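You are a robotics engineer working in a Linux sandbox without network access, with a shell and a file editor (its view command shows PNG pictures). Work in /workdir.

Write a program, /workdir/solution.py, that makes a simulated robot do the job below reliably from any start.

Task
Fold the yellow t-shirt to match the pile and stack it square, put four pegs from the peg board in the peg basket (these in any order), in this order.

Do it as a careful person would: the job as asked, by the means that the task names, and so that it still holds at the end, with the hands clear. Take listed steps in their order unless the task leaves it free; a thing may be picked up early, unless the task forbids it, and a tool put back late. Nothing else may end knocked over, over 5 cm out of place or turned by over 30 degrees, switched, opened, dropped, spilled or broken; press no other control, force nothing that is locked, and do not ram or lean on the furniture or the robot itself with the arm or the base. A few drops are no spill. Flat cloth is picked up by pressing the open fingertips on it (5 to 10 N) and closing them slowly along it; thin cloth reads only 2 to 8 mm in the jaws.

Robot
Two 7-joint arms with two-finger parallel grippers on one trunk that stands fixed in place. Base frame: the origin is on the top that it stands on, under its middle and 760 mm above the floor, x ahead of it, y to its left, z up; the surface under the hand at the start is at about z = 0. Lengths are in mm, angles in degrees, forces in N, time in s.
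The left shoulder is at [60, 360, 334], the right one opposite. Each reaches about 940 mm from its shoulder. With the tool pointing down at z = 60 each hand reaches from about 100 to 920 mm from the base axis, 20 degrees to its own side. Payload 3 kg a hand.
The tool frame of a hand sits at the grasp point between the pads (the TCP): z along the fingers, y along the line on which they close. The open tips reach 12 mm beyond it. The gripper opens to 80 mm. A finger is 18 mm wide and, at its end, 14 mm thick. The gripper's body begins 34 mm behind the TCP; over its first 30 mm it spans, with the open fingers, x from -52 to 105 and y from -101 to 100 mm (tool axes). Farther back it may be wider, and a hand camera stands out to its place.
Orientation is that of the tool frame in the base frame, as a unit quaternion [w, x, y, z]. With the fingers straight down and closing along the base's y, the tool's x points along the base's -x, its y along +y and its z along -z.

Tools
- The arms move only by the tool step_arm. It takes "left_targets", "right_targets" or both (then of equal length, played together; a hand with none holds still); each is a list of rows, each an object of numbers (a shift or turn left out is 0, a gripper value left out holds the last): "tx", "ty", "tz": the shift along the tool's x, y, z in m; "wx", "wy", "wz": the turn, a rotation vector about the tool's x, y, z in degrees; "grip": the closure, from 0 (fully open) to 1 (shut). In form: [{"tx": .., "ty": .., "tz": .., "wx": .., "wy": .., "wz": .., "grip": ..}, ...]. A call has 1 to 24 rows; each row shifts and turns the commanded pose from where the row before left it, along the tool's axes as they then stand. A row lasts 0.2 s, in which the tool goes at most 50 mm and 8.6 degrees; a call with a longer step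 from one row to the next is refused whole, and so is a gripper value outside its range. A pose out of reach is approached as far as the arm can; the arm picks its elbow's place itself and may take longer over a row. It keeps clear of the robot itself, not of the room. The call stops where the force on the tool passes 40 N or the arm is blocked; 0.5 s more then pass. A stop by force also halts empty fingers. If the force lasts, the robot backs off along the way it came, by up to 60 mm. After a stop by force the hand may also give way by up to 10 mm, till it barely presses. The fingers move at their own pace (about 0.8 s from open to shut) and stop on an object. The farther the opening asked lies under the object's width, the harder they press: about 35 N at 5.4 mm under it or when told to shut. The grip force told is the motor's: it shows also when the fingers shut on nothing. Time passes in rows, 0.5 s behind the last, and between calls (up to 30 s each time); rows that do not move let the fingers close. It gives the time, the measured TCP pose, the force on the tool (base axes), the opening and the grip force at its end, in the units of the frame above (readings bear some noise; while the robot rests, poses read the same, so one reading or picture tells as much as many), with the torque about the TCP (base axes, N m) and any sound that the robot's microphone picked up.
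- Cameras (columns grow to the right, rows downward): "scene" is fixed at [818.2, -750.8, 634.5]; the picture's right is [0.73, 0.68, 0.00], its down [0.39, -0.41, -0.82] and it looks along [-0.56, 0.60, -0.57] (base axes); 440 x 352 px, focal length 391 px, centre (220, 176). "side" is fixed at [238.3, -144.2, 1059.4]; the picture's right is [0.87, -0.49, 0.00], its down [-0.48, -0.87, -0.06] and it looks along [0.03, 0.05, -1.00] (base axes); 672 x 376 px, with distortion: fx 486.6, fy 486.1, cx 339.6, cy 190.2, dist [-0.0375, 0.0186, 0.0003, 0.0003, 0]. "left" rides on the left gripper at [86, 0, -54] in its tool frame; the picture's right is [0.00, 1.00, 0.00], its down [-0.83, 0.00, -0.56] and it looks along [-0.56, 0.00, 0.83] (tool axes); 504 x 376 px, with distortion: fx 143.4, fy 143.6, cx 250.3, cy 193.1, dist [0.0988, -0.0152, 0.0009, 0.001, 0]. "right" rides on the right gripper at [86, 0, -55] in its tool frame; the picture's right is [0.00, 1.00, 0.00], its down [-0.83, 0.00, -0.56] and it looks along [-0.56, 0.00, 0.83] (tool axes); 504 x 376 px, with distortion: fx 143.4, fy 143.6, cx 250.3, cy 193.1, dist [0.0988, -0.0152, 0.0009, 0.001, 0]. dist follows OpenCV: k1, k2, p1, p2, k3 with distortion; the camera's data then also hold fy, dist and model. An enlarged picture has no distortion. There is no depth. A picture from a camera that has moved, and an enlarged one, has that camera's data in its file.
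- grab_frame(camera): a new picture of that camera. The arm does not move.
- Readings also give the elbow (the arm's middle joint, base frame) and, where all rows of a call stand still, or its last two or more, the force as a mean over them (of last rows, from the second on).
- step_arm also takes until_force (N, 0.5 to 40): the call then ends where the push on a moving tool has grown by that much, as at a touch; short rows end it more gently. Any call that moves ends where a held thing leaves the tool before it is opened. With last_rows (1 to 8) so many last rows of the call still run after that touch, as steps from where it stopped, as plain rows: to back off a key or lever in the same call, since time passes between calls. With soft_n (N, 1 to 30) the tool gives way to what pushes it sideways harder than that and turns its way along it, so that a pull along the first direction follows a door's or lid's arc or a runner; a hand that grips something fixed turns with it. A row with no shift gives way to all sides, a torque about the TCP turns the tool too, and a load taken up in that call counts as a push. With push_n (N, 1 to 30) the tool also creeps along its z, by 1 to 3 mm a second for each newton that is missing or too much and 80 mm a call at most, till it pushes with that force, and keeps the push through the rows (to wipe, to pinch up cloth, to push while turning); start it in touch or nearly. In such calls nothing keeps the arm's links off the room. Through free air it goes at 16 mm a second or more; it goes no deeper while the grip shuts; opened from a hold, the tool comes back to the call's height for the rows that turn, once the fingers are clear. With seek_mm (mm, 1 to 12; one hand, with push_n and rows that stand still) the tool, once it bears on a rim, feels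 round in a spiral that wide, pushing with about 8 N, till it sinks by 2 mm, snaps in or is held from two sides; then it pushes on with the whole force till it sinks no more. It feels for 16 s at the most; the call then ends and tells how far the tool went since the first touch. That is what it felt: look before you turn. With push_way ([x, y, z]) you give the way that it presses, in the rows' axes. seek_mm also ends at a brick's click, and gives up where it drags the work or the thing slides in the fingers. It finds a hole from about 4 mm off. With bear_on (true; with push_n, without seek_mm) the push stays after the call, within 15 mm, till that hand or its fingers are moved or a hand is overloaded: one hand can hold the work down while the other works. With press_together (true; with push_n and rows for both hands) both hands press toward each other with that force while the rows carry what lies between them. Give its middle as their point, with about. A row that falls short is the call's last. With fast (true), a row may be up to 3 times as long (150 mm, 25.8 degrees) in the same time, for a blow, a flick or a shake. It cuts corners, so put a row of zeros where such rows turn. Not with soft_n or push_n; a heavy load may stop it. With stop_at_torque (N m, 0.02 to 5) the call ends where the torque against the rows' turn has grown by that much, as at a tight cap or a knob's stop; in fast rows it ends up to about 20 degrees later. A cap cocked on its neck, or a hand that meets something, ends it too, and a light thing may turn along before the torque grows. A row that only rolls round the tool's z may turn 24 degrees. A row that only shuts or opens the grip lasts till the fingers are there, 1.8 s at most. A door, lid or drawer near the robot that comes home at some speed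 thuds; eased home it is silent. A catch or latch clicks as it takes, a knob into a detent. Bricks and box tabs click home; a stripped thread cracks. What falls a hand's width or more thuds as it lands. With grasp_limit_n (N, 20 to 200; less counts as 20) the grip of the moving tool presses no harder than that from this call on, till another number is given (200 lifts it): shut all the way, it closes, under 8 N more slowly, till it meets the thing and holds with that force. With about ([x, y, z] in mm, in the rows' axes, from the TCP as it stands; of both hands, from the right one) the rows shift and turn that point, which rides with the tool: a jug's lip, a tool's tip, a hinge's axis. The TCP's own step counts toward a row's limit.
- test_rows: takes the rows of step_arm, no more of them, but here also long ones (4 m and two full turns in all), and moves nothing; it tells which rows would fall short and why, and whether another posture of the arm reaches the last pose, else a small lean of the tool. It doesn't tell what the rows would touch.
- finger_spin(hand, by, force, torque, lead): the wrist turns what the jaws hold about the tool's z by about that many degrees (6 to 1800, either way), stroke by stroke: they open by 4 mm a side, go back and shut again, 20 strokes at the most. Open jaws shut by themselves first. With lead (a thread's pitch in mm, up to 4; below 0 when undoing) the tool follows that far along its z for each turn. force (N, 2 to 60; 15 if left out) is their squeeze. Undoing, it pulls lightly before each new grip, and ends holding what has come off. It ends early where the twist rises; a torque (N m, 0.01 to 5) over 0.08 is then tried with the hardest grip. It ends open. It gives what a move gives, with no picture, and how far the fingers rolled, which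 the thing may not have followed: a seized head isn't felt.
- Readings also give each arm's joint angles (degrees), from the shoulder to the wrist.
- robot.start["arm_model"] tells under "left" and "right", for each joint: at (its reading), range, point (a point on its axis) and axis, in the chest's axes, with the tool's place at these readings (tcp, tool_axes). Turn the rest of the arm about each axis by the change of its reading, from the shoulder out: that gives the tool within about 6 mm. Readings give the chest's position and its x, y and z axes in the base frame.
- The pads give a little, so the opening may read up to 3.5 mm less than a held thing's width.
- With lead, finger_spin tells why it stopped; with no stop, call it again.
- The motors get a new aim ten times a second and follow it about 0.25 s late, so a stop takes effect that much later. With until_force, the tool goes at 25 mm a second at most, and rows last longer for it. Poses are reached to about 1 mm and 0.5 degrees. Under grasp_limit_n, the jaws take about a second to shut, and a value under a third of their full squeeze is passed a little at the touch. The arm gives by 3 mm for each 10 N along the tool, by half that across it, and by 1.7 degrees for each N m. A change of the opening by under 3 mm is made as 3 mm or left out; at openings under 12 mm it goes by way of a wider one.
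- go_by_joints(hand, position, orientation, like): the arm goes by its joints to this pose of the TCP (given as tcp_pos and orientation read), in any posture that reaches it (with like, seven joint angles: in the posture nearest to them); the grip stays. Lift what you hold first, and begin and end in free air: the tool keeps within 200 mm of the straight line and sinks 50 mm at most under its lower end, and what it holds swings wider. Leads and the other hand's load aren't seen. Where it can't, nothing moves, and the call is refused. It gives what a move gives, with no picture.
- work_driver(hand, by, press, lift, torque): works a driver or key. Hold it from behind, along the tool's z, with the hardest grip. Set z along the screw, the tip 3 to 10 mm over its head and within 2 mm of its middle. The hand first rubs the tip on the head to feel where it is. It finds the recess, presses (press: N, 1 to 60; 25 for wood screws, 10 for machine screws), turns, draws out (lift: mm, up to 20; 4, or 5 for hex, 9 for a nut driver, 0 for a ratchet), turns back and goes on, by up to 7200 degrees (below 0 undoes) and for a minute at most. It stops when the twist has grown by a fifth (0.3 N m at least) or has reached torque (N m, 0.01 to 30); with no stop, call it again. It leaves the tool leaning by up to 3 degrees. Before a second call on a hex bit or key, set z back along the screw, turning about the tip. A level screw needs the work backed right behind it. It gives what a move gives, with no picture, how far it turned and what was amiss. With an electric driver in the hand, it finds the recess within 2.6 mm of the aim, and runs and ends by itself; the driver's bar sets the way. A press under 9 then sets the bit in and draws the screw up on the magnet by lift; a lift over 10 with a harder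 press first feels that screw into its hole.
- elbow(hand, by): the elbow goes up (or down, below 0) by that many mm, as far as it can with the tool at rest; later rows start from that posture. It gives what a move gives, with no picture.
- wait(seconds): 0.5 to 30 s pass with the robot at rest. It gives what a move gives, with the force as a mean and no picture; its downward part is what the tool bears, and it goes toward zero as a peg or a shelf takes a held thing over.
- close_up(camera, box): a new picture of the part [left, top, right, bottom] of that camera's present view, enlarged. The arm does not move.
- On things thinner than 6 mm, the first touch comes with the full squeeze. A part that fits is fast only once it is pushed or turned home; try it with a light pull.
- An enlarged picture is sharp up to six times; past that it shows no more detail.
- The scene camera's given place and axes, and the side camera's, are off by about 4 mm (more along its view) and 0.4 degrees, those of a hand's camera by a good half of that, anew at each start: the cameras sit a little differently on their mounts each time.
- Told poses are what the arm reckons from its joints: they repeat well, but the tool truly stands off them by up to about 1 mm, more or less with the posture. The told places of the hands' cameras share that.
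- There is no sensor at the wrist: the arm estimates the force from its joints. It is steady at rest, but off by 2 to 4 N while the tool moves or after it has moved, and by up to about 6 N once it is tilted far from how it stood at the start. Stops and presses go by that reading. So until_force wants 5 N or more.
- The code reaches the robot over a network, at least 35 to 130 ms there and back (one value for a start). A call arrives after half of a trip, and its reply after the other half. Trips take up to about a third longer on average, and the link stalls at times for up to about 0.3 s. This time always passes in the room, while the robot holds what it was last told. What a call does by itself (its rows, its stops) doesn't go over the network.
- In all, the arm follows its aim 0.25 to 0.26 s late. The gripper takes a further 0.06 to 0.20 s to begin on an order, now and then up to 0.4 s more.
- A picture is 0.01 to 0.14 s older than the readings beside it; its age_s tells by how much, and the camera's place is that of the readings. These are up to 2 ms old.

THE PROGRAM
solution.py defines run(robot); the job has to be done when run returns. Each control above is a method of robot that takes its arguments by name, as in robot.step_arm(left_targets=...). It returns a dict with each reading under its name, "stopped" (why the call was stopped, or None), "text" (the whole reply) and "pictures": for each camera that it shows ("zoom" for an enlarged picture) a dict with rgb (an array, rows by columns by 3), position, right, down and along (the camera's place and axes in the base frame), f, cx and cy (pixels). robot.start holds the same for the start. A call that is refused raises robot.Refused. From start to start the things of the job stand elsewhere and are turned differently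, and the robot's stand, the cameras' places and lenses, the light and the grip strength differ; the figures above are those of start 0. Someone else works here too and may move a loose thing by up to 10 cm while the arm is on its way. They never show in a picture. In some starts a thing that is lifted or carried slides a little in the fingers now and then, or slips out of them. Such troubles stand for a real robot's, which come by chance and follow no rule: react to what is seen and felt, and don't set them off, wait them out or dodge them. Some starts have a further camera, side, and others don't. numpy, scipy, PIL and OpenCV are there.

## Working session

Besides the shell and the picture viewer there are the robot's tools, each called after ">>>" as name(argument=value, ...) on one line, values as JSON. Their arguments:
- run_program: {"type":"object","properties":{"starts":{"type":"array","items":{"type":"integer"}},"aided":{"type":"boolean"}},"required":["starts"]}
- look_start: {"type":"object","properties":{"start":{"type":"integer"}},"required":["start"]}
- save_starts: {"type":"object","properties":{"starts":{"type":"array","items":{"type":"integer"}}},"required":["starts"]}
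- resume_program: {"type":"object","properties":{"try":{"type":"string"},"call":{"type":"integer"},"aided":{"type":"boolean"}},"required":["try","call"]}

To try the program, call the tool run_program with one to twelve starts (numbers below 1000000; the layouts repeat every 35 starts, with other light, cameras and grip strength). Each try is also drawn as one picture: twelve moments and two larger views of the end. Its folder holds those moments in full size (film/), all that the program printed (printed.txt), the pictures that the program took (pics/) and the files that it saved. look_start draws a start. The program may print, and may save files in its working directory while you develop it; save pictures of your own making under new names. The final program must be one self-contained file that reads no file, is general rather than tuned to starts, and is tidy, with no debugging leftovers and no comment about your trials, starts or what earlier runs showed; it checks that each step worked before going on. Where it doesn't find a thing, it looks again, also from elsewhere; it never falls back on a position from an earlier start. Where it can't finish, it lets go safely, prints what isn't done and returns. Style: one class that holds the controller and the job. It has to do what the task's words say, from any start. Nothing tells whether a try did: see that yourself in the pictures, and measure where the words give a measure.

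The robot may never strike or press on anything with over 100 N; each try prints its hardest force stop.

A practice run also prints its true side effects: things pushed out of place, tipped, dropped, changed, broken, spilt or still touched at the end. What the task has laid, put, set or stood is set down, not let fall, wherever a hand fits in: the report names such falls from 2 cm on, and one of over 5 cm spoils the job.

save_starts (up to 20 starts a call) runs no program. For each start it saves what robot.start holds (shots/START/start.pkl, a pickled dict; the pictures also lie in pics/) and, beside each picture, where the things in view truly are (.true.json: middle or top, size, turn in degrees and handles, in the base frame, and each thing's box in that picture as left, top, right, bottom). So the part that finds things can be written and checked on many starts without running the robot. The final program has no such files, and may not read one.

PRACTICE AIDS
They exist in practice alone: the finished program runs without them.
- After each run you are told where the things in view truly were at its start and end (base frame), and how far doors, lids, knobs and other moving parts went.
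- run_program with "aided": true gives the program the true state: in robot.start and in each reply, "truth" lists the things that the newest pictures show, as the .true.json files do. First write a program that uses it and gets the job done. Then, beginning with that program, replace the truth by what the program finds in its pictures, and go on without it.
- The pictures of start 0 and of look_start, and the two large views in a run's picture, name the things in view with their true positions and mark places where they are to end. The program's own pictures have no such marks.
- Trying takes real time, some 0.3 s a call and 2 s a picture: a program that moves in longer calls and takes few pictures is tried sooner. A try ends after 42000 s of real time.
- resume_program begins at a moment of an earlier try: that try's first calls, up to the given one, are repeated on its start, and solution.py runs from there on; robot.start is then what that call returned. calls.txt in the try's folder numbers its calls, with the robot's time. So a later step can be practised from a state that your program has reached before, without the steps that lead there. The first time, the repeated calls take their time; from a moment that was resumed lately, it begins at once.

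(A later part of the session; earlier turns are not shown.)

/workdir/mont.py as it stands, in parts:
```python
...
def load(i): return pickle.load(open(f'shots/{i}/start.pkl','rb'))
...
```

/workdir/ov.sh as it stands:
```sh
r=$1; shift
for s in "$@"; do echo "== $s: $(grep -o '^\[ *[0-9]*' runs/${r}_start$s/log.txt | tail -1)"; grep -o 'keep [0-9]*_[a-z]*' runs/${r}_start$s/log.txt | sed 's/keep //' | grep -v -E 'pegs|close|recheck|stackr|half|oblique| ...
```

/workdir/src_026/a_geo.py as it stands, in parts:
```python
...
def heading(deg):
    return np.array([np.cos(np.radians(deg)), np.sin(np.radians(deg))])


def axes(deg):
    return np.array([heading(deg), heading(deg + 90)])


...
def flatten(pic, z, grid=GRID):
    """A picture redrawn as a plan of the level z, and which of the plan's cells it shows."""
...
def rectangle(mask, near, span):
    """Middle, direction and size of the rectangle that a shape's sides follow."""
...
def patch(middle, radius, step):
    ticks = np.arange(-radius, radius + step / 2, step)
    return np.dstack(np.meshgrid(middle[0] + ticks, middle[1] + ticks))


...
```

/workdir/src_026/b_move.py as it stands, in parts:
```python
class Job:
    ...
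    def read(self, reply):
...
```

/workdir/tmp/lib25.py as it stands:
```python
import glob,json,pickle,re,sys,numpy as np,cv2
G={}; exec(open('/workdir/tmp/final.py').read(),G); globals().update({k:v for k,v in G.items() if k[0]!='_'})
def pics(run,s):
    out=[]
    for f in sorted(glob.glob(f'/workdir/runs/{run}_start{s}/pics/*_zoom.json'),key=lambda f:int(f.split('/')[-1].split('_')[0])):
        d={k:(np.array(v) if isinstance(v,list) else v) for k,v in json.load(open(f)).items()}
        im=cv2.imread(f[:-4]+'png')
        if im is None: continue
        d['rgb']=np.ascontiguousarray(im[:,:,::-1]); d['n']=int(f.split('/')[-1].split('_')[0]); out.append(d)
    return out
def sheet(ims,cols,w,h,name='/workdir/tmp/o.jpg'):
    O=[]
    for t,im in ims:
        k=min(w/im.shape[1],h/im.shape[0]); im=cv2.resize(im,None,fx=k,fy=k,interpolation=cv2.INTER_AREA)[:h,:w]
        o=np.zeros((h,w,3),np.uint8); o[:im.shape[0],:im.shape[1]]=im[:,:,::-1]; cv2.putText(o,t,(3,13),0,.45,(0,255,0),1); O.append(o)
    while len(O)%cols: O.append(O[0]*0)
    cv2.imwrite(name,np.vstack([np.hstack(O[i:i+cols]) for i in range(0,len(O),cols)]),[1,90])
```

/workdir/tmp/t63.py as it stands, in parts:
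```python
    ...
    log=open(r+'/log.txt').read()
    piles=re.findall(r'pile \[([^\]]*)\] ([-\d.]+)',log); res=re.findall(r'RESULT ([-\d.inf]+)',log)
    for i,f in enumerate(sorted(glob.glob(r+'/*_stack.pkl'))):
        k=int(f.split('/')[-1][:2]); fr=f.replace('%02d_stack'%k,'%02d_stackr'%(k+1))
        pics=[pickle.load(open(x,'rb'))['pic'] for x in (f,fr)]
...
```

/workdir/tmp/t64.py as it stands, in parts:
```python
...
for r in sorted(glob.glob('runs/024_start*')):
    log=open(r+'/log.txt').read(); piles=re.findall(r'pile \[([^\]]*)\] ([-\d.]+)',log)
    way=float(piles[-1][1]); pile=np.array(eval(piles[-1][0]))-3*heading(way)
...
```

>>> run_program(starts=[107,112,113,114,115,116,117,118,119,120,121,122])

```text
start 107: the program ran to its end; ended at 529 s after 269 calls; force stops 0; side effects: none; picture: runs/026_start107/film.png
truly, at the start (base frame, mm): yellow t-shirt middle [386.0, -47.0, 30.0], its own corners (two of the hem, then the upper outer ends) [[315.0, -55.0, 2.0], [370.0, -49.0, 1.0], [422.0, -149.0, 1.0], [326.0, 28.0, 1.0]], the middle of its top edge [473.0, -74.0, 4.0], 20% lying open; peg middle [248.0, -344.0, 16.0], turned -82.0 degrees; peg basket top [553.0, -372.0, 5.0], turned 89.0 degrees; peg middle [314.0, -383.0, 18.0], turned 56.0 degrees; peg middle [322.0, -506.0, 8.0], turned 147.0 degrees; peg middle [351.0, -410.0, 18.0], turned 51.0 degrees; peg board middle [332.0, -396.0, 5.0], turned 54.0 degrees; peg basket middle [553.0, -372.0, 25.0], turned 89.0 degrees; folded blue t-shirt middle [391.0, 307.0, 41.0], turned 89.0 degrees; folded white t-shirt middle [389.0, 314.0, 20.0], turned 87.0 degrees; linen board middle [391.0, 310.0, 5.0], turned 88.0 degrees
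truly, at the end (base frame, mm): yellow t-shirt middle [400.0, 308.0, 66.0], its own corners (two of the hem, then the upper outer ends) [[375.0, 228.0, 53.0], [354.0, 370.0, 55.0], [337.0, 343.0, 53.0], [353.0, 286.0, 53.0]], the middle of its top edge [266.0, 304.0, 29.0], 33% lying open; peg middle [568.0, -371.0, 13.0], turned -90.0 degrees; peg basket top [552.0, -372.0, 5.0], turned 89.0 degrees; peg middle [528.0, -373.0, 13.0], turned 88.0 degrees; peg middle [552.0, -350.0, 29.0], turned -2.0 degrees; peg middle [553.0, -390.0, 29.0], turned 180.0 degrees; folded blue t-shirt middle [391.0, 307.0, 41.0], turned 89.0 degrees; folded white t-shirt middle [389.0, 314.0, 20.0], turned 87.0 degrees; peg board middle [332.0, -396.0, 5.0], turned 54.0 degrees; linen board middle [391.0, 310.0, 5.0], turned 88.0 degrees; peg basket middle [552.0, -372.0, 25.0], turned 89.0 degrees; wooden tea box lid middle [250.0, 614.0, 71.0], turned to -0.0 degrees (shut 0.0, open 105.0); wooden tea box middle [250.0, 615.0, 34.0], turned 0.0 degrees
truly, parts that move: wooden tea box lid turns from 0 (shut) to 105 (open) degrees: -0 at the start, -0 to -0 on the way, -0 at the end

start 112: the program ran to its end; ended at 2442 s after 1124 calls; force stops 0; side effects: none; picture: runs/026_start112/film.png
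truly, at the start (base frame, mm): yellow t-shirt middle [376.0, -44.0, 30.0], its own corners (two of the hem, then the upper outer ends) [[392.0, -7.0, 1.0], [395.0, -59.0, 1.0], [396.0, -157.0, 1.0], [317.0, -4.0, 1.0]], the middle of its top edge [390.0, -63.0, 46.0], 20% lying open; peg middle [357.0, -351.0, 18.0], turned 85.0 degrees; peg basket top [516.0, -412.0, 5.0], turned 90.0 degrees; peg middle [403.0, -352.0, 18.0], turned 92.0 degrees; peg middle [262.0, -387.0, 18.0], turned -90.0 degrees; peg middle [311.0, -349.0, 18.0], turned 90.0 degrees; peg basket middle [516.0, -412.0, 25.0], turned 90.0 degrees; peg board middle [334.0, -350.0, 5.0], turned 88.0 degrees
truly, at the end (base frame, mm): yellow t-shirt middle [362.0, -55.0, 28.0], its own corners (two of the hem, then the upper outer ends) [[393.0, -120.0, 4.0], [427.0, -30.0, 3.0], [393.0, -23.0, 2.0], [405.0, -99.0, 4.0]], the middle of its top edge [326.0, -46.0, 2.0], 19% lying open; peg middle [540.0, -416.0, 13.0], turned 90.0 degrees; peg basket top [518.0, -412.0, 5.0], turned 90.0 degrees; peg middle [500.0, -415.0, 13.0], turned 90.0 degrees; peg middle [513.0, -394.0, 29.0], turned 0.0 degrees; peg middle [515.0, -432.0, 29.0], turned -180.0 degrees; folded blue t-shirt middle [438.0, 296.0, 41.0], turned 64.0 degrees; folded white t-shirt middle [440.0, 296.0, 20.0], turned 62.0 degrees; peg board middle [334.0, -350.0, 5.0], turned 88.0 degrees; peg basket middle [518.0, -412.0, 25.0], turned 90.0 degrees; linen board middle [438.0, 298.0, 5.0], turned 63.0 degrees; wooden tea box lid middle [250.0, 614.0, 71.0], turned to -0.0 degrees (shut 0.0, open 105.0); wooden tea box middle [250.0, 615.0, 34.0], turned 0.0 degrees
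truly, parts that move: wooden tea box lid turns from 0 (shut) to 105 (open) degrees: -0 at the start, -0 to -0 on the way, -0 at the end
Not done: the shirt does not lie neatly on the pile.

start 113: the program ran to its end; ended at 754 s after 378 calls; force stops 1, the hardest at 57 N; side effects: none; picture: runs/026_start113/film.png
truly, at the start (base frame, mm): yellow t-shirt middle [386.0, -47.0, 30.0], its own corners (two of the hem, then the upper outer ends) [[315.0, -55.0, 2.0], [370.0, -49.0, 1.0], [422.0, -149.0, 1.0], [326.0, 28.0, 1.0]], the middle of its top edge [473.0, -74.0, 4.0], 20% lying open; peg middle [316.0, -388.0, 18.0], turned 90.0 degrees; peg basket top [540.0, -375.0, 5.0], turned 100.0 degrees; peg middle [270.0, -386.0, 18.0], turned 83.0 degrees; peg middle [407.0, -391.0, 18.0], turned 92.0 degrees; peg middle [361.0, -389.0, 18.0], turned 85.0 degrees; peg board middle [338.0, -388.0, 5.0], turned 88.0 degrees; peg basket middle [540.0, -375.0, 25.0], turned 100.0 degrees
truly, at the end (base frame, mm): yellow t-shirt middle [407.0, 316.0, 69.0], its own corners (two of the hem, then the upper outer ends) [[336.0, 297.0, 55.0], [351.0, 346.0, 53.0], [367.0, 345.0, 73.0], [367.0, 290.0, 61.0]], the middle of its top edge [281.0, 329.0, 53.0], 28% lying open; peg middle [561.0, -374.0, 13.0], turned 100.0 degrees; peg basket top [542.0, -375.0, 5.0], turned 100.0 degrees; peg middle [521.0, -382.0, 13.0], turned 100.0 degrees; peg middle [538.0, -355.0, 29.0], turned 12.0 degrees; peg middle [544.0, -393.0, 29.0], turned 12.0 degrees; folded blue t-shirt middle [382.0, 321.0, 41.0], turned 84.0 degrees; folded white t-shirt middle [381.0, 331.0, 20.0], turned 83.0 degrees; peg board middle [338.0, -388.0, 5.0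], turned 88.0 degrees; linen board middle [382.0, 324.0, 5.0], turned 84.0 degrees; peg basket middle [542.0, -375.0, 25.0], turned 100.0 degrees; wooden tea box lid middle [250.0, 614.0, 71.0], turned to -0.0 degrees (shut 0.0, open 105.0); wooden tea box middle [250.0, 615.0, 34.0], turned 0.0 degrees
truly, parts that move: wooden tea box lid turns from 0 (shut) to 105 (open) degrees: -0 at the start, -0 to -0 on the way, -0 at the end

start 114: the program ran to its end; ended at 983 s after 469 calls; force stops 0; side effects: none; picture: runs/026_start114/film.png
truly, at the start (base frame, mm): yellow t-shirt middle [328.0, 24.0, 30.0], its own corners (two of the hem, then the upper outer ends) [[312.0, -13.0, 1.0], [309.0, 39.0, 1.0], [308.0, 137.0, 1.0], [387.0, -16.0, 1.0]], the middle of its top edge [314.0, 43.0, 46.0], 20% lying open; peg middle [356.0, -240.0, 18.0], turned 102.0 degrees; peg basket top [491.0, -280.0, 5.0], turned 97.0 degrees; peg middle [311.0, -247.0, 18.0], turned 95.0 degrees; peg middle [254.0, -325.0, 18.0], turned -172.0 degrees; peg middle [265.0, -253.0, 18.0], turned 100.0 degrees; peg basket middle [491.0, -280.0, 25.0], turned 97.0 degrees; peg board middle [288.0, -250.0, 5.0], turned 98.0 degrees
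truly, at the end (base frame, mm): yellow t-shirt middle [322.0, 385.0, 66.0], its own corners (two of the hem, then the upper outer ends) [[269.0, 345.0, 63.0], [296.0, 431.0, 59.0], [269.0, 462.0, 61.0], [266.0, 391.0, 53.0]], the middle of its top edge [204.0, 423.0, 34.0], 30% lying open; peg middle [503.0, -281.0, 13.0], turned 96.0 degrees; peg basket top [489.0, -281.0, 5.0], turned 97.0 degrees; peg middle [463.0, -280.0, 13.0], turned 96.0 degrees; peg middle [480.0, -257.0, 29.0], turned 8.0 degrees; peg middle [488.0, -300.0, 29.0], turned -174.0 degrees; folded blue t-shirt middle [320.0, 387.0, 41.0], turned 73.0 degrees; folded white t-shirt middle [321.0, 393.0, 20.0], turned 72.0 degrees; linen board middle [321.0, 390.0, 5.0], turned 72.0 degrees; peg basket middle [489.0, -281.0, 25.0], turned 97.0 degrees; peg board middle [288.0, -250.0, 5.0], turned 98.0 degrees
truly, parts that move: wooden tea box lid turns from 0 (shut) to 105 (open) degrees: -0 at the start, -0 to -0 on the way, -0 at the end

start 115: the program ran to its end; ended at 1933 s after 893 calls; force stops 4, the hardest at 52 N; side effects: none; picture: runs/026_start115/film.png
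truly, at the start (base frame, mm): yellow t-shirt middle [376.0, 56.0, 30.0], its own corners (two of the hem, then the upper outer ends) [[392.0, 93.0, 1.0], [395.0, 41.0, 1.0], [396.0, -57.0, 1.0], [317.0, 96.0, 1.0]], the middle of its top edge [390.0, 37.0, 46.0], 20% lying open; peg middle [323.0, -299.0, 18.0], turned 87.0 degrees; peg basket top [542.0, -275.0, 5.0], turned 79.0 degrees; peg middle [409.0, -267.0, 18.0], turned 85.0 degrees; peg middle [279.0, -383.0, 8.0], turned -3.0 degrees; peg middle [368.0, -303.0, 18.0], turned 82.0 degrees; peg basket middle [542.0, -275.0, 25.0], turned 79.0 degrees; peg board middle [345.0, -301.0, 5.0], turned 85.0 degrees
truly, at the end (base frame, mm): yellow t-shirt middle [447.0, 367.0, 66.0], its own corners (two of the hem, then the upper outer ends) [[357.0, 351.0, 56.0], [372.0, 427.0, 57.0], [403.0, 425.0, 74.0], [397.0, 291.0, 72.0]], the middle of its top edge [330.0, 391.0, 53.0], 26% lying open; peg middle [564.0, -286.0, 13.0], turned 80.0 degrees; peg basket top [546.0, -277.0, 5.0], turned 80.0 degrees; peg middle [524.0, -280.0, 13.0], turned -100.0 degrees; peg middle [547.0, -260.0, 29.0], turned -13.0 degrees; peg middle [534.0, -298.0, 29.0], turned -12.0 degrees; folded blue t-shirt middle [429.0, 373.0, 41.0], turned 81.0 degrees; folded white t-shirt middle [428.0, 385.0, 20.0], turned 80.0 degrees; linen board middle [428.0, 375.0, 5.0], turned 81.0 degrees; peg board middle [345.0, -301.0, 5.0], turned 85.0 degrees; peg basket middle [546.0, -277.0, 25.0], turned 80.0 degrees; wooden tea box lid middle [250.0, 714.0, 71.0], turned to -0.0 degrees (shut 0.0, open 105.0)
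truly, parts that move: wooden tea box lid turns from 0 (shut) to 105 (open) degrees: -0 at the start, -0 to -0 on the way, -0 at the end

start 116: the program ran to its end; ended at 954 s after 457 calls; force stops 1, the hardest at 46 N; side effects: none; picture: runs/026_start116/film.png
truly, at the start (base frame, mm): yellow t-shirt middle [376.0, -44.0, 30.0], its own corners (two of the hem, then the upper outer ends) [[392.0, -7.0, 1.0], [395.0, -59.0, 1.0], [396.0, -157.0, 1.0], [317.0, -4.0, 1.0]], the middle of its top edge [390.0, -63.0, 46.0], 20% lying open; peg middle [275.0, -443.0, 18.0], turned -83.0 degrees; peg basket top [547.0, -405.0, 5.0], turned 87.0 degrees; peg middle [325.0, -408.0, 18.0], turned 103.0 degrees; peg middle [416.0, -390.0, 18.0], turned 105.0 degrees; peg middle [370.0, -399.0, 18.0], turned 98.0 degrees; peg board middle [348.0, -403.0, 5.0], turned 101.0 degrees; peg basket middle [547.0, -405.0, 25.0], turned 87.0 degrees
truly, at the end (base frame, mm): yellow t-shirt middle [391.0, 282.0, 67.0], its own corners (two of the hem, then the upper outer ends) [[359.0, 210.0, 57.0], [323.0, 293.0, 60.0], [308.0, 308.0, 61.0], [364.0, 234.0, 63.0]], the middle of its top edge [280.0, 224.0, 40.0], 31% lying open; peg middle [564.0, -410.0, 13.0], turned 88.0 degrees; peg basket top [549.0, -405.0, 5.0], turned 87.0 degrees; peg middle [526.0, -407.0, 13.0], turned 88.0 degrees; peg middle [544.0, -385.0, 29.0], turned -4.0 degrees; peg middle [546.0, -424.0, 29.0], turned 178.0 degrees; folded blue t-shirt middle [387.0, 281.0, 41.0], turned 119.0 degrees; peg board middle [348.0, -403.0, 5.0], turned 101.0 degrees; folded white t-shirt middle [383.0, 288.0, 20.0], turned 117.0 degrees; linen board middle [382.0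, 280.0, 5.0], turned 118.0 degrees; peg basket middle [549.0, -405.0, 25.0], turned 87.0 degrees; wooden tea box lid middle [250.0, 614.0, 71.0], turned to -0.0 degrees (shut 0.0, open 105.0); wooden tea box middle [250.0, 615.0, 34.0], turned 0.0 degrees
truly, parts that move: wooden tea box lid turns from 0 (shut) to 105 (open) degrees: -0 at the start, -0 to -0 on the way, -0 at the end

start 117: the program ran to its end; ended at 786 s after 384 calls; force stops 0; side effects: none; picture: runs/026_start117/film.png
truly, at the start (base frame, mm): yellow t-shirt middle [378.0, -75.0, 30.0], its own corners (two of the hem, then the upper outer ends) [[362.0, -113.0, 1.0], [359.0, -61.0, 1.0], [358.0, 37.0, 1.0], [437.0, -116.0, 1.0]], the middle of its top edge [364.0, -57.0, 46.0], 20% lying open; peg middle [307.0, -376.0, 18.0], turned 100.0 degrees; peg basket top [535.0, -404.0, 5.0], turned 85.0 degrees; peg middle [353.0, -370.0, 18.0], turned 95.0 degrees; peg middle [250.0, -355.0, 18.0], turned -103.0 degrees; peg middle [399.0, -364.0, 18.0], turned 102.0 degrees; peg board middle [330.0, -373.0, 5.0], turned 98.0 degrees; peg basket middle [535.0, -404.0, 25.0], turned 85.0 degrees
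truly, at the end (base frame, mm): yellow t-shirt middle [395.0, 272.0, 66.0], its own corners (two of the hem, then the upper outer ends) [[323.0, 240.0, 55.0], [369.0, 350.0, 57.0], [362.0, 336.0, 57.0], [351.0, 274.0, 56.0]], the middle of its top edge [270.0, 318.0, 51.0], 31% lying open; peg middle [559.0, -411.0, 13.0], turned 83.0 degrees; peg basket top [538.0, -405.0, 5.0], turned 85.0 degrees; peg middle [520.0, -404.0, 13.0], turned 83.0 degrees; peg middle [542.0, -387.0, 29.0], turned -6.0 degrees; peg middle [541.0, -428.0, 29.0], turned 174.0 degrees; folded blue t-shirt middle [381.0, 280.0, 41.0], turned 66.0 degrees; folded white t-shirt middle [383.0, 281.0, 20.0], turned 65.0 degrees; peg board middle [330.0, -373.0, 5.0], turned 98.0 degrees; peg basket middle [538.0, -405.0, 25.0], turned 85.0 degrees; linen board middle [380.0, 282.0, 5.0], turned 66.0 degrees; wooden tea box lid middle [250.0, 614.0, 71.0], turned to -0.0 degrees (shut 0.0, open 105.0); wooden tea box middle [250.0, 615.0, 34.0], turned 0.0 degrees
truly, parts that move: wooden tea box lid turns from 0 (shut) to 105 (open) degrees: -0 at the start, -0 to -0 on the way, -0 at the end

start 118: the program ran to its end; ended at 548 s after 279 calls; force stops 1, the hardest at 40 N; side effects: none; picture: runs/026_start118/film.png
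truly, at the start (base frame, mm): yellow t-shirt middle [376.0, -44.0, 30.0], its own corners (two of the hem, then the upper outer ends) [[392.0, -7.0, 1.0], [395.0, -59.0, 1.0], [396.0, -157.0, 1.0], [317.0, -4.0, 1.0]], the middle of its top edge [390.0, -63.0, 46.0], 20% lying open; peg middle [359.0, -381.0, 18.0], turned 88.0 degrees; peg basket top [517.0, -360.0, 5.0], turned 86.0 degrees; peg middle [248.0, -353.0, 18.0], turned -42.0 degrees; peg middle [313.0, -382.0, 18.0], turned 93.0 degrees; peg middle [405.0, -381.0, 18.0], turned 95.0 degrees; peg board middle [336.0, -382.0, 5.0], turned 91.0 degrees; peg basket middle [517.0, -360.0, 25.0], turned 86.0 degrees
truly, at the end (base frame, mm): yellow t-shirt middle [440.0, 286.0, 67.0], its own corners (two of the hem, then the upper outer ends) [[341.0, 268.0, 54.0], [392.0, 344.0, 59.0], [386.0, 354.0, 59.0], [388.0, 269.0, 78.0]], the middle of its top edge [336.0, 347.0, 54.0], 29% lying open; peg middle [541.0, -368.0, 13.0], turned 90.0 degrees; peg basket top [520.0, -361.0, 5.0], turned 86.0 degrees; peg middle [503.0, -364.0, 13.0], turned 88.0 degrees; peg middle [514.0, -383.0, 29.0], turned 174.0 degrees; peg middle [518.0, -342.0, 29.0], turned -5.0 degrees; folded blue t-shirt middle [420.0, 294.0, 41.0], turned 60.0 degrees; folded white t-shirt middle [423.0, 294.0, 20.0], turned 58.0 degrees; peg board middle [336.0, -382.0, 5.0], turned 91.0 degrees; peg basket middle [520.0, -361.0, 25.0], turned 86.0 degrees; linen board middle [421.0, 296.0, 5.0], turned 59.0 degrees; wooden tea box lid middle [250.0, 614.0, 71.0], turned to -0.0 degrees (shut 0.0, open 105.0); wooden tea box middle [250.0, 615.0, 34.0], turned 0.0 degrees
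truly, parts that move: wooden tea box lid turns from 0 (shut) to 105 (open) degrees: -0 at the start, -0 to -0 on the way, -0 at the end

start 119: the program ran to its end; ended at 757 s after 371 calls; force stops 1, the hardest at 63 N; side effects: none; picture: runs/026_start119/film.png
truly, at the start (base frame, mm): yellow t-shirt middle [378.0, -75.0, 30.0], its own corners (two of the hem, then the upper outer ends) [[362.0, -113.0, 1.0], [359.0, -61.0, 1.0], [358.0, 37.0, 1.0], [437.0, -116.0, 1.0]], the middle of its top edge [364.0, -57.0, 46.0], 20% lying open; peg middle [417.0, -448.0, 18.0], turned -68.0 degrees; peg basket top [534.0, -418.0, 5.0], turned 95.0 degrees; peg middle [276.0, -417.0, 18.0], turned 95.0 degrees; peg middle [321.0, -409.0, 18.0], turned 102.0 degrees; peg middle [367.0, -401.0, 18.0], turned 97.0 degrees; peg board middle [344.0, -405.0, 5.0], turned 100.0 degrees; peg basket middle [534.0, -418.0, 25.0], turned 95.0 degrees
truly, at the end (base frame, mm): yellow t-shirt middle [414.0, 284.0, 68.0], its own corners (two of the hem, then the upper outer ends) [[342.0, 243.0, 55.0], [374.0, 320.0, 73.0], [403.0, 322.0, 70.0], [364.0, 272.0, 53.0]], the middle of its top edge [288.0, 319.0, 47.0], 30% lying open; peg middle [557.0, -420.0, 13.0], turned -86.0 degrees; peg basket top [537.0, -419.0, 5.0], turned 95.0 degrees; peg middle [516.0, -422.0, 13.0], turned 93.0 degrees; peg middle [531.0, -401.0, 29.0], turned 6.0 degrees; peg middle [537.0, -440.0, 29.0], turned 6.0 degrees; folded blue t-shirt middle [406.0, 281.0, 41.0], turned 85.0 degrees; peg board middle [344.0, -405.0, 5.0], turned 100.0 degrees; folded white t-shirt middle [404.0, 291.0, 20.0], turned 83.0 degrees; peg basket middle [537.0, -419.0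, 25.0], turned 95.0 degrees; linen board middle [405.0, 284.0, 5.0], turned 84.0 degrees; wooden tea box lid middle [250.0, 614.0, 71.0], turned to -0.0 degrees (shut 0.0, open 105.0); wooden tea box middle [250.0, 615.0, 34.0], turned 0.0 degrees
truly, parts that move: wooden tea box lid turns from 0 (shut) to 105 (open) degrees: -0 at the start, -0 to -0 on the way, -0 at the end

start 120: the program ran to its end; ended at 422 s after 226 calls; force stops 0; side effects: none; picture: runs/026_start120/film.png
truly, at the start (base frame, mm): yellow t-shirt middle [368.0, -22.0, 30.0], its own corners (two of the hem, then the upper outer ends) [[439.0, -15.0, 2.0], [384.0, -21.0, 1.0], [332.0, 79.0, 1.0], [428.0, -98.0, 1.0]], the middle of its top edge [281.0, 4.0, 4.0], 20% lying open; peg middle [381.0, -391.0, 18.0], turned 0.0 degrees; peg basket top [533.0, -360.0, 5.0], turned 89.0 degrees; peg middle [278.0, -372.0, 18.0], turned -99.0 degrees; peg middle [366.0, -325.0, 18.0], turned 87.0 degrees; peg middle [320.0, -324.0, 18.0], turned 92.0 degrees; peg board middle [343.0, -325.0, 5.0], turned 90.0 degrees; peg basket middle [533.0, -360.0, 25.0], turned 89.0 degrees
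truly, at the end (base frame, mm): yellow t-shirt middle [426.0, 323.0, 69.0], its own corners (two of the hem, then the upper outer ends) [[348.0, 296.0, 57.0], [372.0, 377.0, 56.0], [410.0, 383.0, 73.0], [398.0, 278.0, 69.0]], the middle of its top edge [311.0, 358.0, 39.0], 28% lying open; peg middle [556.0, -363.0, 13.0], turned 90.0 degrees; peg basket top [535.0, -360.0, 5.0], turned 89.0 degrees; peg middle [514.0, -362.0, 13.0], turned 88.0 degrees; peg middle [530.0, -340.0, 29.0], turned 0.0 degrees; peg middle [536.0, -380.0, 29.0], turned 178.0 degrees; folded blue t-shirt middle [426.0, 332.0, 41.0], turned 73.0 degrees; folded white t-shirt middle [427.0, 338.0, 20.0], turned 71.0 degrees; linen board middle [426.0, 335.0, 5.0], turned 72.0 degrees; peg board middle [343.0, -325.0, 5.0], turned 90.0 degrees; peg basket middle [535.0, -360.0, 25.0], turned 89.0 degrees; wooden tea box lid middle [250.0, 664.0, 71.0], turned to -0.0 degrees (shut 0.0, open 105.0); wooden tea box middle [250.0, 665.0, 34.0], turned 0.0 degrees
truly, parts that move: wooden tea box lid turns from 0 (shut) to 105 (open) degrees: -0 at the start, -0 to -0 on the way, -0 at the end

start 121: the program ran to its end; ended at 577 s after 287 calls; force stops 2, the hardest at 61 N; side effects: none; picture: runs/026_start121/film.png
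truly, at the start (base frame, mm): yellow t-shirt middle [386.0, -47.0, 30.0], its own corners (two of the hem, then the upper outer ends) [[315.0, -55.0, 2.0], [370.0, -49.0, 1.0], [422.0, -149.0, 1.0], [326.0, 28.0, 1.0]], the middle of its top edge [473.0, -74.0, 4.0], 20% lying open; peg middle [249.0, -383.0, 18.0], turned -41.0 degrees; peg basket top [526.0, -424.0, 5.0], turned 81.0 degrees; peg middle [313.0, -368.0, 18.0], turned 97.0 degrees; peg middle [419.0, -392.0, 18.0], turned 79.0 degrees; peg middle [358.0, -364.0, 18.0], turned 92.0 degrees; peg board middle [335.0, -366.0, 5.0], turned 95.0 degrees; peg basket middle [526.0, -424.0, 25.0], turned 81.0 degrees
truly, at the end (base frame, mm): yellow t-shirt middle [370.0, 270.0, 67.0], its own corners (two of the hem, then the upper outer ends) [[268.0, 261.0, 62.0], [303.0, 335.0, 71.0], [321.0, 274.0, 63.0], [307.0, 250.0, 69.0]], the middle of its top edge [258.0, 302.0, 55.0], 27% lying open; peg middle [551.0, -429.0, 13.0], turned 82.0 degrees; peg basket top [529.0, -425.0, 5.0], turned 81.0 degrees; peg middle [514.0, -423.0, 13.0], turned 80.0 degrees; peg middle [534.0, -407.0, 29.0], turned -9.0 degrees; peg middle [531.0, -446.0, 29.0], turned 172.0 degrees; folded blue t-shirt middle [365.0, 275.0, 41.0], turned 78.0 degrees; peg board middle [336.0, -366.0, 5.0], turned 95.0 degrees; folded white t-shirt middle [365.0, 284.0, 20.0], turned 77.0 degrees; peg basket middle [529.0, -425.0, 25.0], turned 81.0 degrees; linen board middle [364.0, 277.0, 5.0], turned 78.0 degrees; wooden tea box lid middle [250.0, 614.0, 71.0], turned to -0.0 degrees (shut 0.0, open 105.0); wooden tea box middle [250.0, 615.0, 34.0], turned 0.0 degrees
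truly, parts that move: wooden tea box lid turns from 0 (shut) to 105 (open) degrees: -0 at the start, -0 to -0 on the way, -0 at the end

start 122: the program ran to its end; ended at 1880 s after 859 calls; force stops 3, the hardest at 64 N; side effects: none; picture: runs/026_start122/film.png
truly, at the start (base frame, mm): yellow t-shirt middle [376.0, 6.0, 30.0], its own corners (two of the hem, then the upper outer ends) [[392.0, 43.0, 1.0], [395.0, -9.0, 1.0], [396.0, -107.0, 1.0], [317.0, 46.0, 1.0]], the middle of its top edge [390.0, -13.0, 46.0], 20% lying open; peg middle [359.0, -338.0, 18.0], turned 89.0 degrees; peg basket top [523.0, -361.0, 5.0], turned 87.0 degrees; peg middle [413.0, -315.0, 18.0], turned 102.0 degrees; peg middle [267.0, -341.0, 18.0], turned 87.0 degrees; peg middle [313.0, -340.0, 18.0], turned 94.0 degrees; peg basket middle [523.0, -361.0, 25.0], turned 87.0 degrees; peg board middle [336.0, -339.0, 5.0], turned 92.0 degrees
truly, at the end (base frame, mm): yellow t-shirt middle [388.0, 386.0, 66.0], its own corners (two of the hem, then the upper outer ends) [[327.0, 326.0, 57.0], [307.0, 404.0, 57.0], [329.0, 407.0, 68.0], [346.0, 323.0, 63.0]], the middle of its top edge [266.0, 373.0, 53.0], 30% lying open; peg middle [544.0, -365.0, 13.0], turned 87.0 degrees; peg basket top [525.0, -361.0, 5.0], turned 87.0 degrees; peg middle [503.0, -361.0, 13.0], turned 85.0 degrees; peg middle [521.0, -341.0, 29.0], turned -5.0 degrees; peg middle [524.0, -380.0, 29.0], turned -4.0 degrees; folded blue t-shirt middle [364.0, 386.0, 41.0], turned 100.0 degrees; folded white t-shirt middle [359.0, 385.0, 20.0], turned 99.0 degrees; linen board middle [363.0, 389.0, 5.0], turned 99.0 degrees; peg board middle [336.0, -339.0,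 5.0], turned 92.0 degrees; peg basket middle [525.0, -361.0, 25.0], turned 87.0 degrees; wooden tea box lid middle [250.0, 664.0, 71.0], turned to -0.0 degrees (shut 0.0, open 105.0); wooden tea box middle [250.0, 665.0, 34.0], turned 0.0 degrees
truly, parts that move: wooden tea box lid turns from 0 (shut) to 105 (open) degrees: -0 at the start, -0 to -0 on the way, -0 at the end
```

```bash
cd /workdir; for s in 107 112 113 114 115 116 117 118 119 120 121 122; do echo "== $s: $(grep -o '^\[ *[0-9]*' runs/026_start$s/log.txt | tail -1)"; grep -E 'keep [0-9]*_(spread|sleeves|hem|flip|strip|packet|toss)|RESULT|TROUBLE|FORCED' runs/026_start$s/log.txt | sed -E 's/.*keep [0-9]*_spread.*/s/; s/.*keep [0-9]*_sleeves.*/V/; s/.*keep [0-9]*_hem.*/H/; s/.*keep [0-9]*_flip.*/f/; s/.*keep [0-9]*_strip.*/S/; s/.*keep [0-9]*_packet.*/P/; s/.*keep [0-9]*_toss.*/T/; s/.*FORCED.*//; s/.*RESULT (.*)/[\1]/; s/.*TROUBLE.*does not come open.*/|||/; s/.*TROUBLE.*/!/' | tr '\n' ' '; echo; done; grep TROUBLE runs/026_start*/log.txt | sed -E 's/runs.026_start//; s/.log.txt: *TROUBLE//; s/stopped in row [0-9]+ //; s/\(the readings are.*one//; s/; the commanded.*one//' | cut -c1-170 | sort | uniq -c
```

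```text
== 107: [2146
s H H f f S P [-5.8] ! ! 
== 112: [12524
s H ! s  T s H f f S P [-0.29] s ! s s s V ! s V s s s s s s s s V ! s V ! s s ||| V ! V s H V s s V s V H H f f S P [5.4] s s V H f f S P [10.7] s s s V s s H f f S ! S P [4.7] s s s s H V H f f S P ! ! ! ! 
== 113: [4164
s H H f f S P [-1.13] s  T s s H H ! H f f S P [-6.4] 
== 114: [5434
s  T s s V s s s H H V s H f f S P ! ! s s s V H f f S ! S P [-6.5] 
== 115: [10579
s V H H H H ! ! V H f f S P [-2.3] s s ! s s H H V H f f S P [2.6] s s s V H f f S P [3.0] s ! ! s V s s s s s V H ! f f S P ! [0.02] s ! s s V H f f S P [-5.2] 
== 116: [4805
s V s V H V H ! ! V H H H f f S P [-1.85] s s H f f S P [-4.0] ! ! ! 
== 117: [4269
s  T s ! s s V H f f S P [-1.19] s H f f S P [-5.2] ! 
== 118: [2705
s s V H H H f f S P [-6.0] ! 
== 119: [4309
s V H ! ! V H f f S P [-0.82] s s s s H H H f f S P [-3.1] 
== 120: [1716
s H f f S P [-4.2] ! ! 
== 121: [2870
s H H V H ! ! V H ! ! V H f f S P [-5.1] 
== 122: [9986
s s s s H f f S P [-3.3] s V s V s V H V H f f S P [2.6] s s V H f f S P [3.9] s s s V H f f S P [-0.84] s s V s s V H H ! ! ! ! V H H V H f ! f f S P [-0.22] ! 
      2 107 an arm fell short of its goal basket_pegs>take_peg>go>play
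      1 112 (left hand): the arm was blocked (arm near the other arm) blaming>fold_shirt>lay_on_pile>carry>go>play
      1 112 (left hand): the arm was blocked (arm near the other arm) blaming>recover>go>play
      1 112 (right hand): the arm was blocked (forearm on the other arm) carry>go>play
      1 112 a hand cannot get to its place open_out>once>shake>spread>hoist>pinch>travel
      1 112 an arm fell short of its goal basket_pegs>take_peg>go>play
      1 112 an arm fell short of its goal open_out>once>shake>spread>hoist>go>play
      1 112 an arm fell short of its goal open_out>once>shake>spread>hoist>pinch>go>play
      1 112 the cloth is not caught insist>fold_hem_up>take_near_end>pinch
      1 112 the cloth is not caught open_out>once>shake>lay_by_hem>hoist>pinch
      2 112 the cloth is not caught open_out>once>shake>spread>hoist>pinch
      1 112 the shirt does not come open blaming>fold_shirt>open_out
      1 113 (right hand): the force on the tool passed its limit at 57 N  blaming>pinch>nip>play
      1 114 (left hand): the arm was blocked (arm near the other arm) blaming>fold_shirt>lay_on_pile>go>play
      1 114 an arm fell short of its goal blaming>recover>go>play
      1 114 an arm fell short of its goal insist>fold_hem_up>take_near_end>pinch>go>play
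      2 115 (left hand): the force on the tool passed its limit at 52 N  blaming>pinch>nip>play
      1 115 (right hand): the arm was blocked (forearm on the other arm) carry>go>play
      1 115 (right hand): the force on the tool passed its limit at 40 N  blaming>pinch>nip>play
      1 115 an arm fell short of its goal open_out>shake>spread>hoist>go>play
      1 115 the cloth is not caught open_out>shake>lay_by_hem>hoist>pinch
      2 115 the cloth is not caught open_out>shake>spread>hoist>pinch
      1 116 (right hand): the force on the tool passed its limit at 46 N  blaming>pinch>nip>play
      1 116 (right hand): the held thing left the tool basket_pegs>put_in_basket>go>play
      1 116 a hand cannot get to its place basket_pegs>take_peg>clear>travel
      1 116 the cloth is not caught open_out>shake>lay_by_hem>hoist>pinch
      1 116 the peg is not in the jaws basket_pegs>take_peg
      1 117 (left hand): the held thing left the tool open_out>once>shake>spread>hoist>go>play
      1 117 the peg is not in the jaws basket_pegs>take_peg
      1 118 (left hand): the held thing left the tool basket_pegs>set_down>go>play
      1 119 (right hand): the force on the tool passed its limit at 63 N  blaming>pinch>nip>play
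      1 119 the cloth is not caught open_out>shake>lay_by_hem>hoist>pinch
      1 120 a hand cannot get to its place basket_pegs>take_peg>clear>travel
      1 120 the peg is not in the jaws basket_pegs>take_peg
      1 121 (right hand): the force on the tool passed its limit at 49 N  blaming>pinch>nip>play
      1 121 (right hand): the force on the tool passed its limit at 61 N  blaming>pinch>nip>play
      2 121 the cloth is not caught open_out>shake>lay_by_hem>hoist>pinch
      1 122 (left hand): the force on the tool passed its limit at 48 N  blaming>pinch>nip>play
      1 122 (left hand): the force on the tool passed its limit at 56 N  blaming>pinch>nip>play
      1 122 (left hand): the force on the tool passed its limit at 64 N  blaming>pinch>nip>play
      1 122 the cloth is not caught fold_side>pinch
      1 122 the cloth is not caught open_out>shake>turn>hoist>pinch
      1 122 the peg is not in the jaws basket_pegs>take_peg
```

```bash
cd /workdir; cat > tmp/t76.py <<'E'
exec(open('/workdir/tmp/lib25.py').read())
run,s=sys.argv[1:3]; lo,hi=map(int,sys.argv[3:5]); ims=[]
for f in sorted(glob.glob(f'runs/{run}_start{s}/*.pkl'),key=lambda f:int(f.split('/')[-1].split('_')[0])):
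    n,k=f.split('/')[-1][:-4].split('_')
    if lo<=int(n)<=hi and k in ('spread','sleeves','hem','toss','flip','strip','packet','stack'):
        im=cv2.imread(f[:-3]+'jpg')[:,:,::-1]; ims.append((n+' '+k,im))
print(len(ims)); sheet(ims[:63],9,175,180)
E
python3 tmp/t76.py 026 112 0 200
```

```text
81
```

View /workdir/tmp/o.jpg

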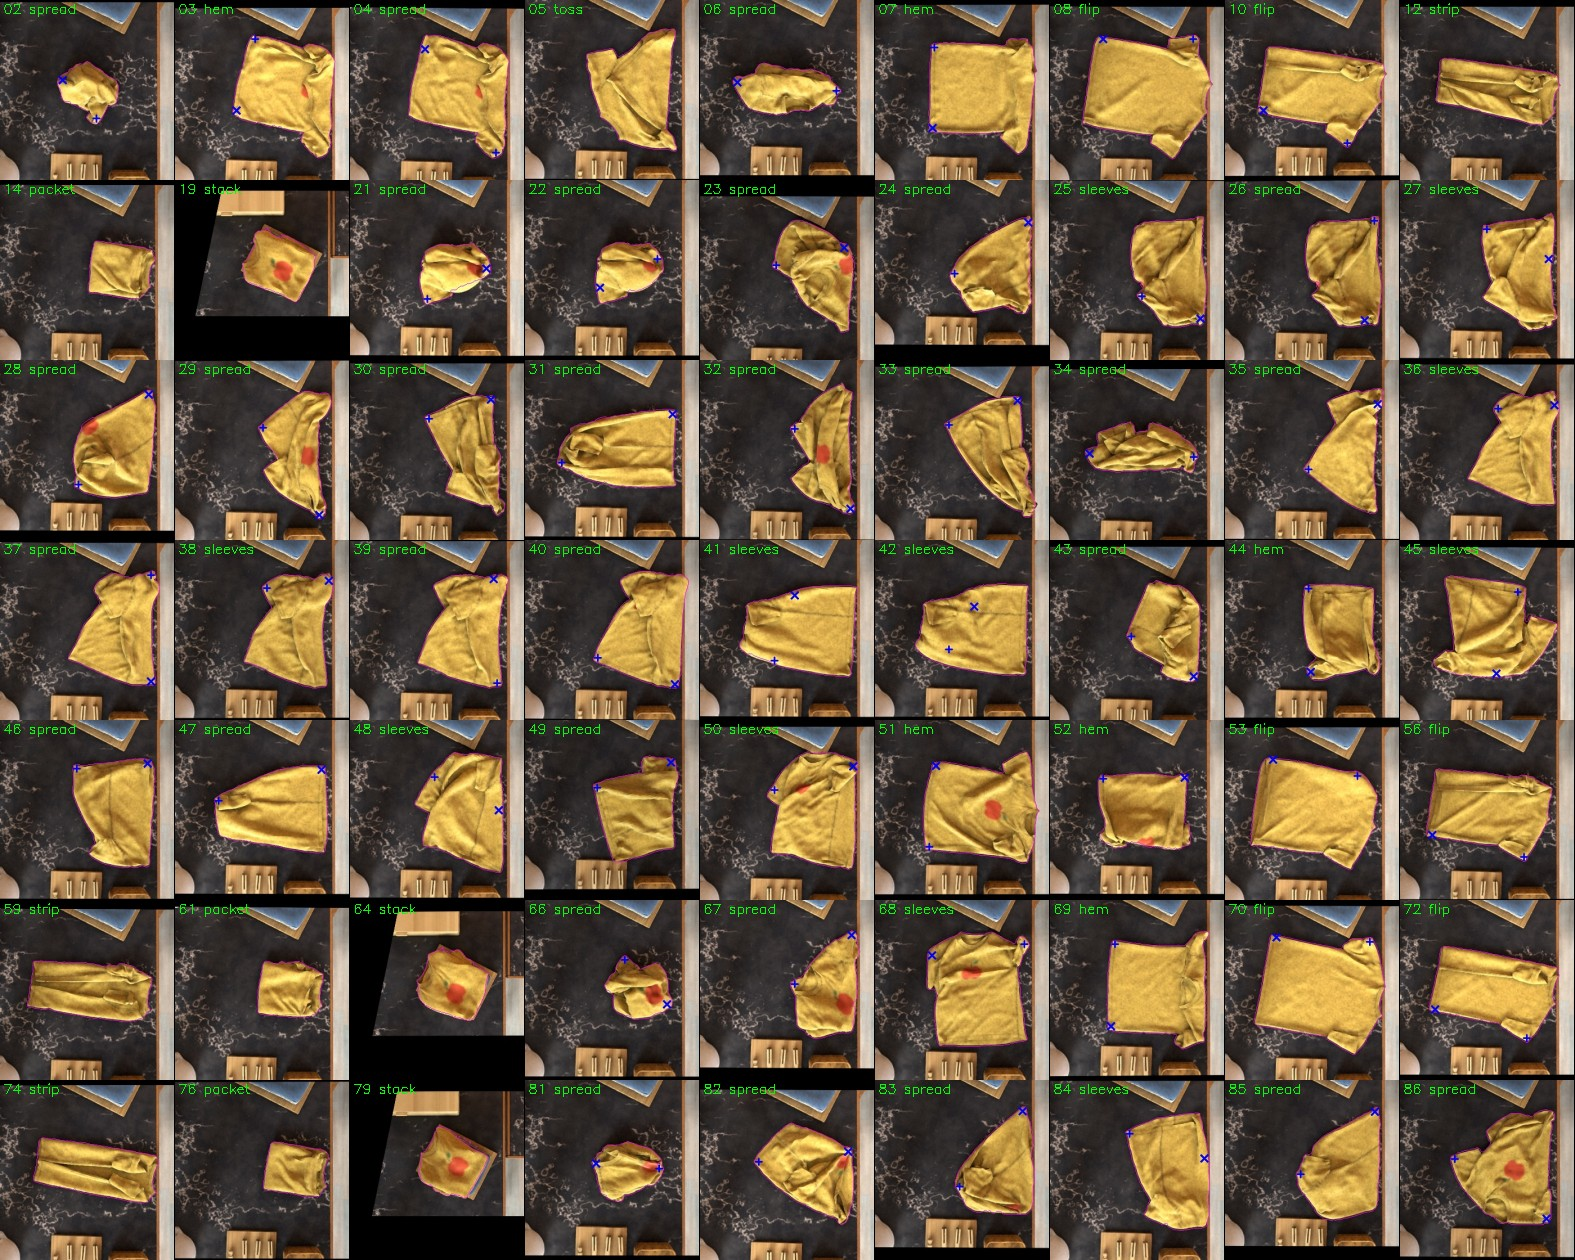

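```bash
cd /workdir; for s in 112 113 114 115 116 117 119 122; do echo "== $s $(grep -m1 '    pile ' runs/026_start$s/log.txt | cut -c1-40)"; grep -E '    stack |collar end|    lean |RESULT' runs/026_start$s/log.txt | sed -E 's/ +collar end /c/; s/ +lean /L/; s/ hangs / /; s/ near.*//; s/ +stack /S/; s/red [0-9.]+/mid/; s/ +RESULT / => /; s/\.[0-9]([],  ])/\1/g' | tr '\n' ' ' | sed -E 's/(=> [-0-9.inf]+) /\1\n/g'; done
```

```text
== 112     pile [435.0, 293.7] -25.5 [203.6, 16
L0 low 42 [239, 238] c[94, 70] [-108, -109] c[90, 78] [-112, -108] S[-3, 0] 4 [225, 192] edges 13 out [10, 9] mid 14 creases [1.08, 0.86]  => -0.29
L0 low 42 [236, 240] c[94, 94] [-130, -100] S[-9, -0] 8 [222, 209] edges 27 out [13, 20] mid 25 creases [0.79, 0.71]  => 5.4
L0 low 42 [235, 235] c[102, 112] [-123, -112] S[-14, -8] -7 [207, 200] edges 35 out [10, 13] mid 14 creases [0.56, 0.49]  => 10.7
L0 low 42 [247, 241] c[106, 74] [-136, -121] c[98, 96] [-141, -127] S[-12, 2] 7 [215, 197] edges 29 out [15, 12] mid 5 creases [0.61, 0.73]  => 4.7
L0 low 42 [226, 228] == 113     pile [385.1, 322.0] -5.5 [204.2, 170
L10 low 42 [233, 233] c[90, 92] [-106, -112] S[18, -5] 3 [223, 173] edges 23 out [7, 11] mid 7 creases [0.35, 0.36]  => -1.13
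L10 low 42 [230, 228] c[80, 90] [-110, -110] S[10, -5] 3 [223, 183] edges 16 out [9, 7] mid 0 creases [0.37, 0.35]  => -6.4
== 114     pile [324.0, 384.6] -16.5 [202.0, 16
L45 low 42 [243, 249] c[96, 70] [-130, -130] L45 low 42 [238, 237] c[96, 76] [-120, -114] c[84, 74] [-126, -128] S[-3, -5] 0 [226, 182] edges 7 out [9, 7] mid 8 creases [0.25, 0.45]  => -6.5
== 115     pile [436.2, 371.6] -8.5 [201.7, 167
L0 low 42 [221, 219] c[88, 68] [-114, -124] c[88, 84] [-112, -122] S[16, 4] 0 [211, 175] edges 22 out [7, 6] mid 4 creases [0.51, 0.26]  => -2.3
L0 low 42 [225, 222] c[82, 102] [-100, -93] c[86, 104] [-113, -112] S[7, -4] 7 [208, 193] edges 27 out [9, 13] mid 6 creases [0.71, 0.33]  => 2.6
L0 low 42 [220, 220] c[70, 82] [-115, -136] S[13, -7] 5 [217, 169] edges 25 out [11, 18] mid 0.05 creases [0.29, 0.26]  => 3.0
L0 low 42 [221, 223] c[64, 76] [-125, -114] S[7, -5] 4 [223, 163] edges 25 out [11, 13] mid 4 creases [0.35, 0.36]  => 0.02
L0 low 42 [221, 223] c[82, 74] [-97, -111] c[82, 72] [-112, -121] S[10, -0] 0 [218, 164] edges 13 out [8, 8] mid 1.26 creases [0.31, 0.32]  => -5.2
== 116     pile [391.2, 279.5] 28.0 [202.8, 172
L15 low 42 [243, 242] c[94, 98] [-120, -122] S[-5, 4] 4 [232, 200] edges 20 out [14, 10] mid 4 creases [1.18, 0.45]  => -1.85
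L15 low 42 [234, 235] c[98, 92] [-117, -116] S[-3, 3] 1 [226, 192] edges 9 out [6, 4] mid 0.43 creases [0.58, 0.61]  => -4.0
== 117     pile [382.7, 277.4] -22.5 [205.0, 17
L5 low 42 [240, 245] c[96, 80] [-116, -105] c[106, 84] [-119, -106] S[-0, -2] -1 [230, 198] edges 13 out [12, 13] mid 9 creases [0.39, 0.39]  => -1.19
L5 low 42 [235, 232] c[86, 94] [-108, -116] S[4, -1] 4 [237, 191] edges 18 out [5, 8] mid 0.68 creases [0.48, 0.49]  => -5.2
== 119     pile [408.3, 283.6] -5.5 [202.5, 170
L5 low 42 [224, 221] c[82, 82] [-120, -128] S[11, -0] -1 [215, 179] edges 17 out [5, 7] mid 1.04 creases [1.14, 0.69]  => -0.82
L5 low 42 [226, 226] c[82, 80] [-108, -116] S[-4, 5] -5 [226, 188] edges 17 out [11, 11] mid 2 creases [0.48, 0.53]  => -3.1
== 122     pile [370.4, 386.6] 11.0 [202.4, 166
L20 low 42 [236, 236] c[76, 84] [-124, -115] S[4, 5] 0 [239, 173] edges 12 out [7, 10] mid 0.74 creases [0.77, 0.57]  => -3.3
L20 low 42 [229, 234] c[86, 92] [-108, -110] S[10, -2] 4 [228, 181] edges 18 out [11, 9] mid 6 creases [1, 1.41]  => 2.6
L15 low 42 [224, 224] c[86, 96] [-111, -110] S[4, -4] 4 [217, 180] edges 14 out [13, 10] mid 3 creases [1.31, 1.47]  => 3.9
L15 low 42 [221, 224] c[98, 74] [-123, -121] c[92, 80] [-108, -110] S[8, 3] 2 [223, 184] edges 12 out [12, 10] mid 0.38 creases [1.07, 0.76]  => -0.84
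L15 low 42 [228, 224] c[108, 82] [-110, -115] c[104, 90] [-107, -114] S[14, 1] 3 [229, 189] edges 22 out [13, 14] mid 4 creases [0.75, 0.82]  => -0.22
```

```bash
cd /workdir; cat > tmp/t77.py <<'E'
exec(open('/workdir/tmp/lib25.py').read())
run=sys.argv[1]; ims=[]; S=0.62
for s in sys.argv[2:]:
    r=f'runs/{run}_start{s}'; log=open(r+'/log.txt').read(); piles=re.findall(r'pile \[([^\]]*)\] ([-\d.]+)',log); res=re.findall(r'RESULT ([-\d.inf]+)',log)
    way=float(piles[-1][1]); pile=np.array(eval(piles[-1][0]))-3*heading(way)
    for i,f in enumerate(sorted(glob.glob(r+'/*_stack.pkl'),key=lambda f:int(f.split('/')[-1].split('_')[0]))):
        k=int(f.split('/')[-1].split('_')[0]); a,b=[pickle.load(open(x,'rb'))['pic'] for x in (f,f.replace('%02d_stack'%k,'%02d_stackr'%(k+1)))]
        g=pile+patch((0,0),155,1/S)@axes(way); A,B=(flatten(p,68,g)[0].astype(np.uint8) for p in (a,b)); n=len(A)//2; im=np.ascontiguousarray(np.vstack([B[:n],A[n:]]))
        px=lambda p:tuple(int(x) for x in (np.array(p)+155)*S)
        cv2.rectangle(im,px((-114.5,-94.5)),px((114.5,94.5)),(255,255,255),1); ims.append(('%s/%d %s'%(s,i,res[i]),im[::-1][10:-10]))
sheet(ims,8,194,174)
E
python3 tmp/t77.py 026 107 112 113 114 115 116 117 118 119 120 121 122
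```

```text
(no output)
```

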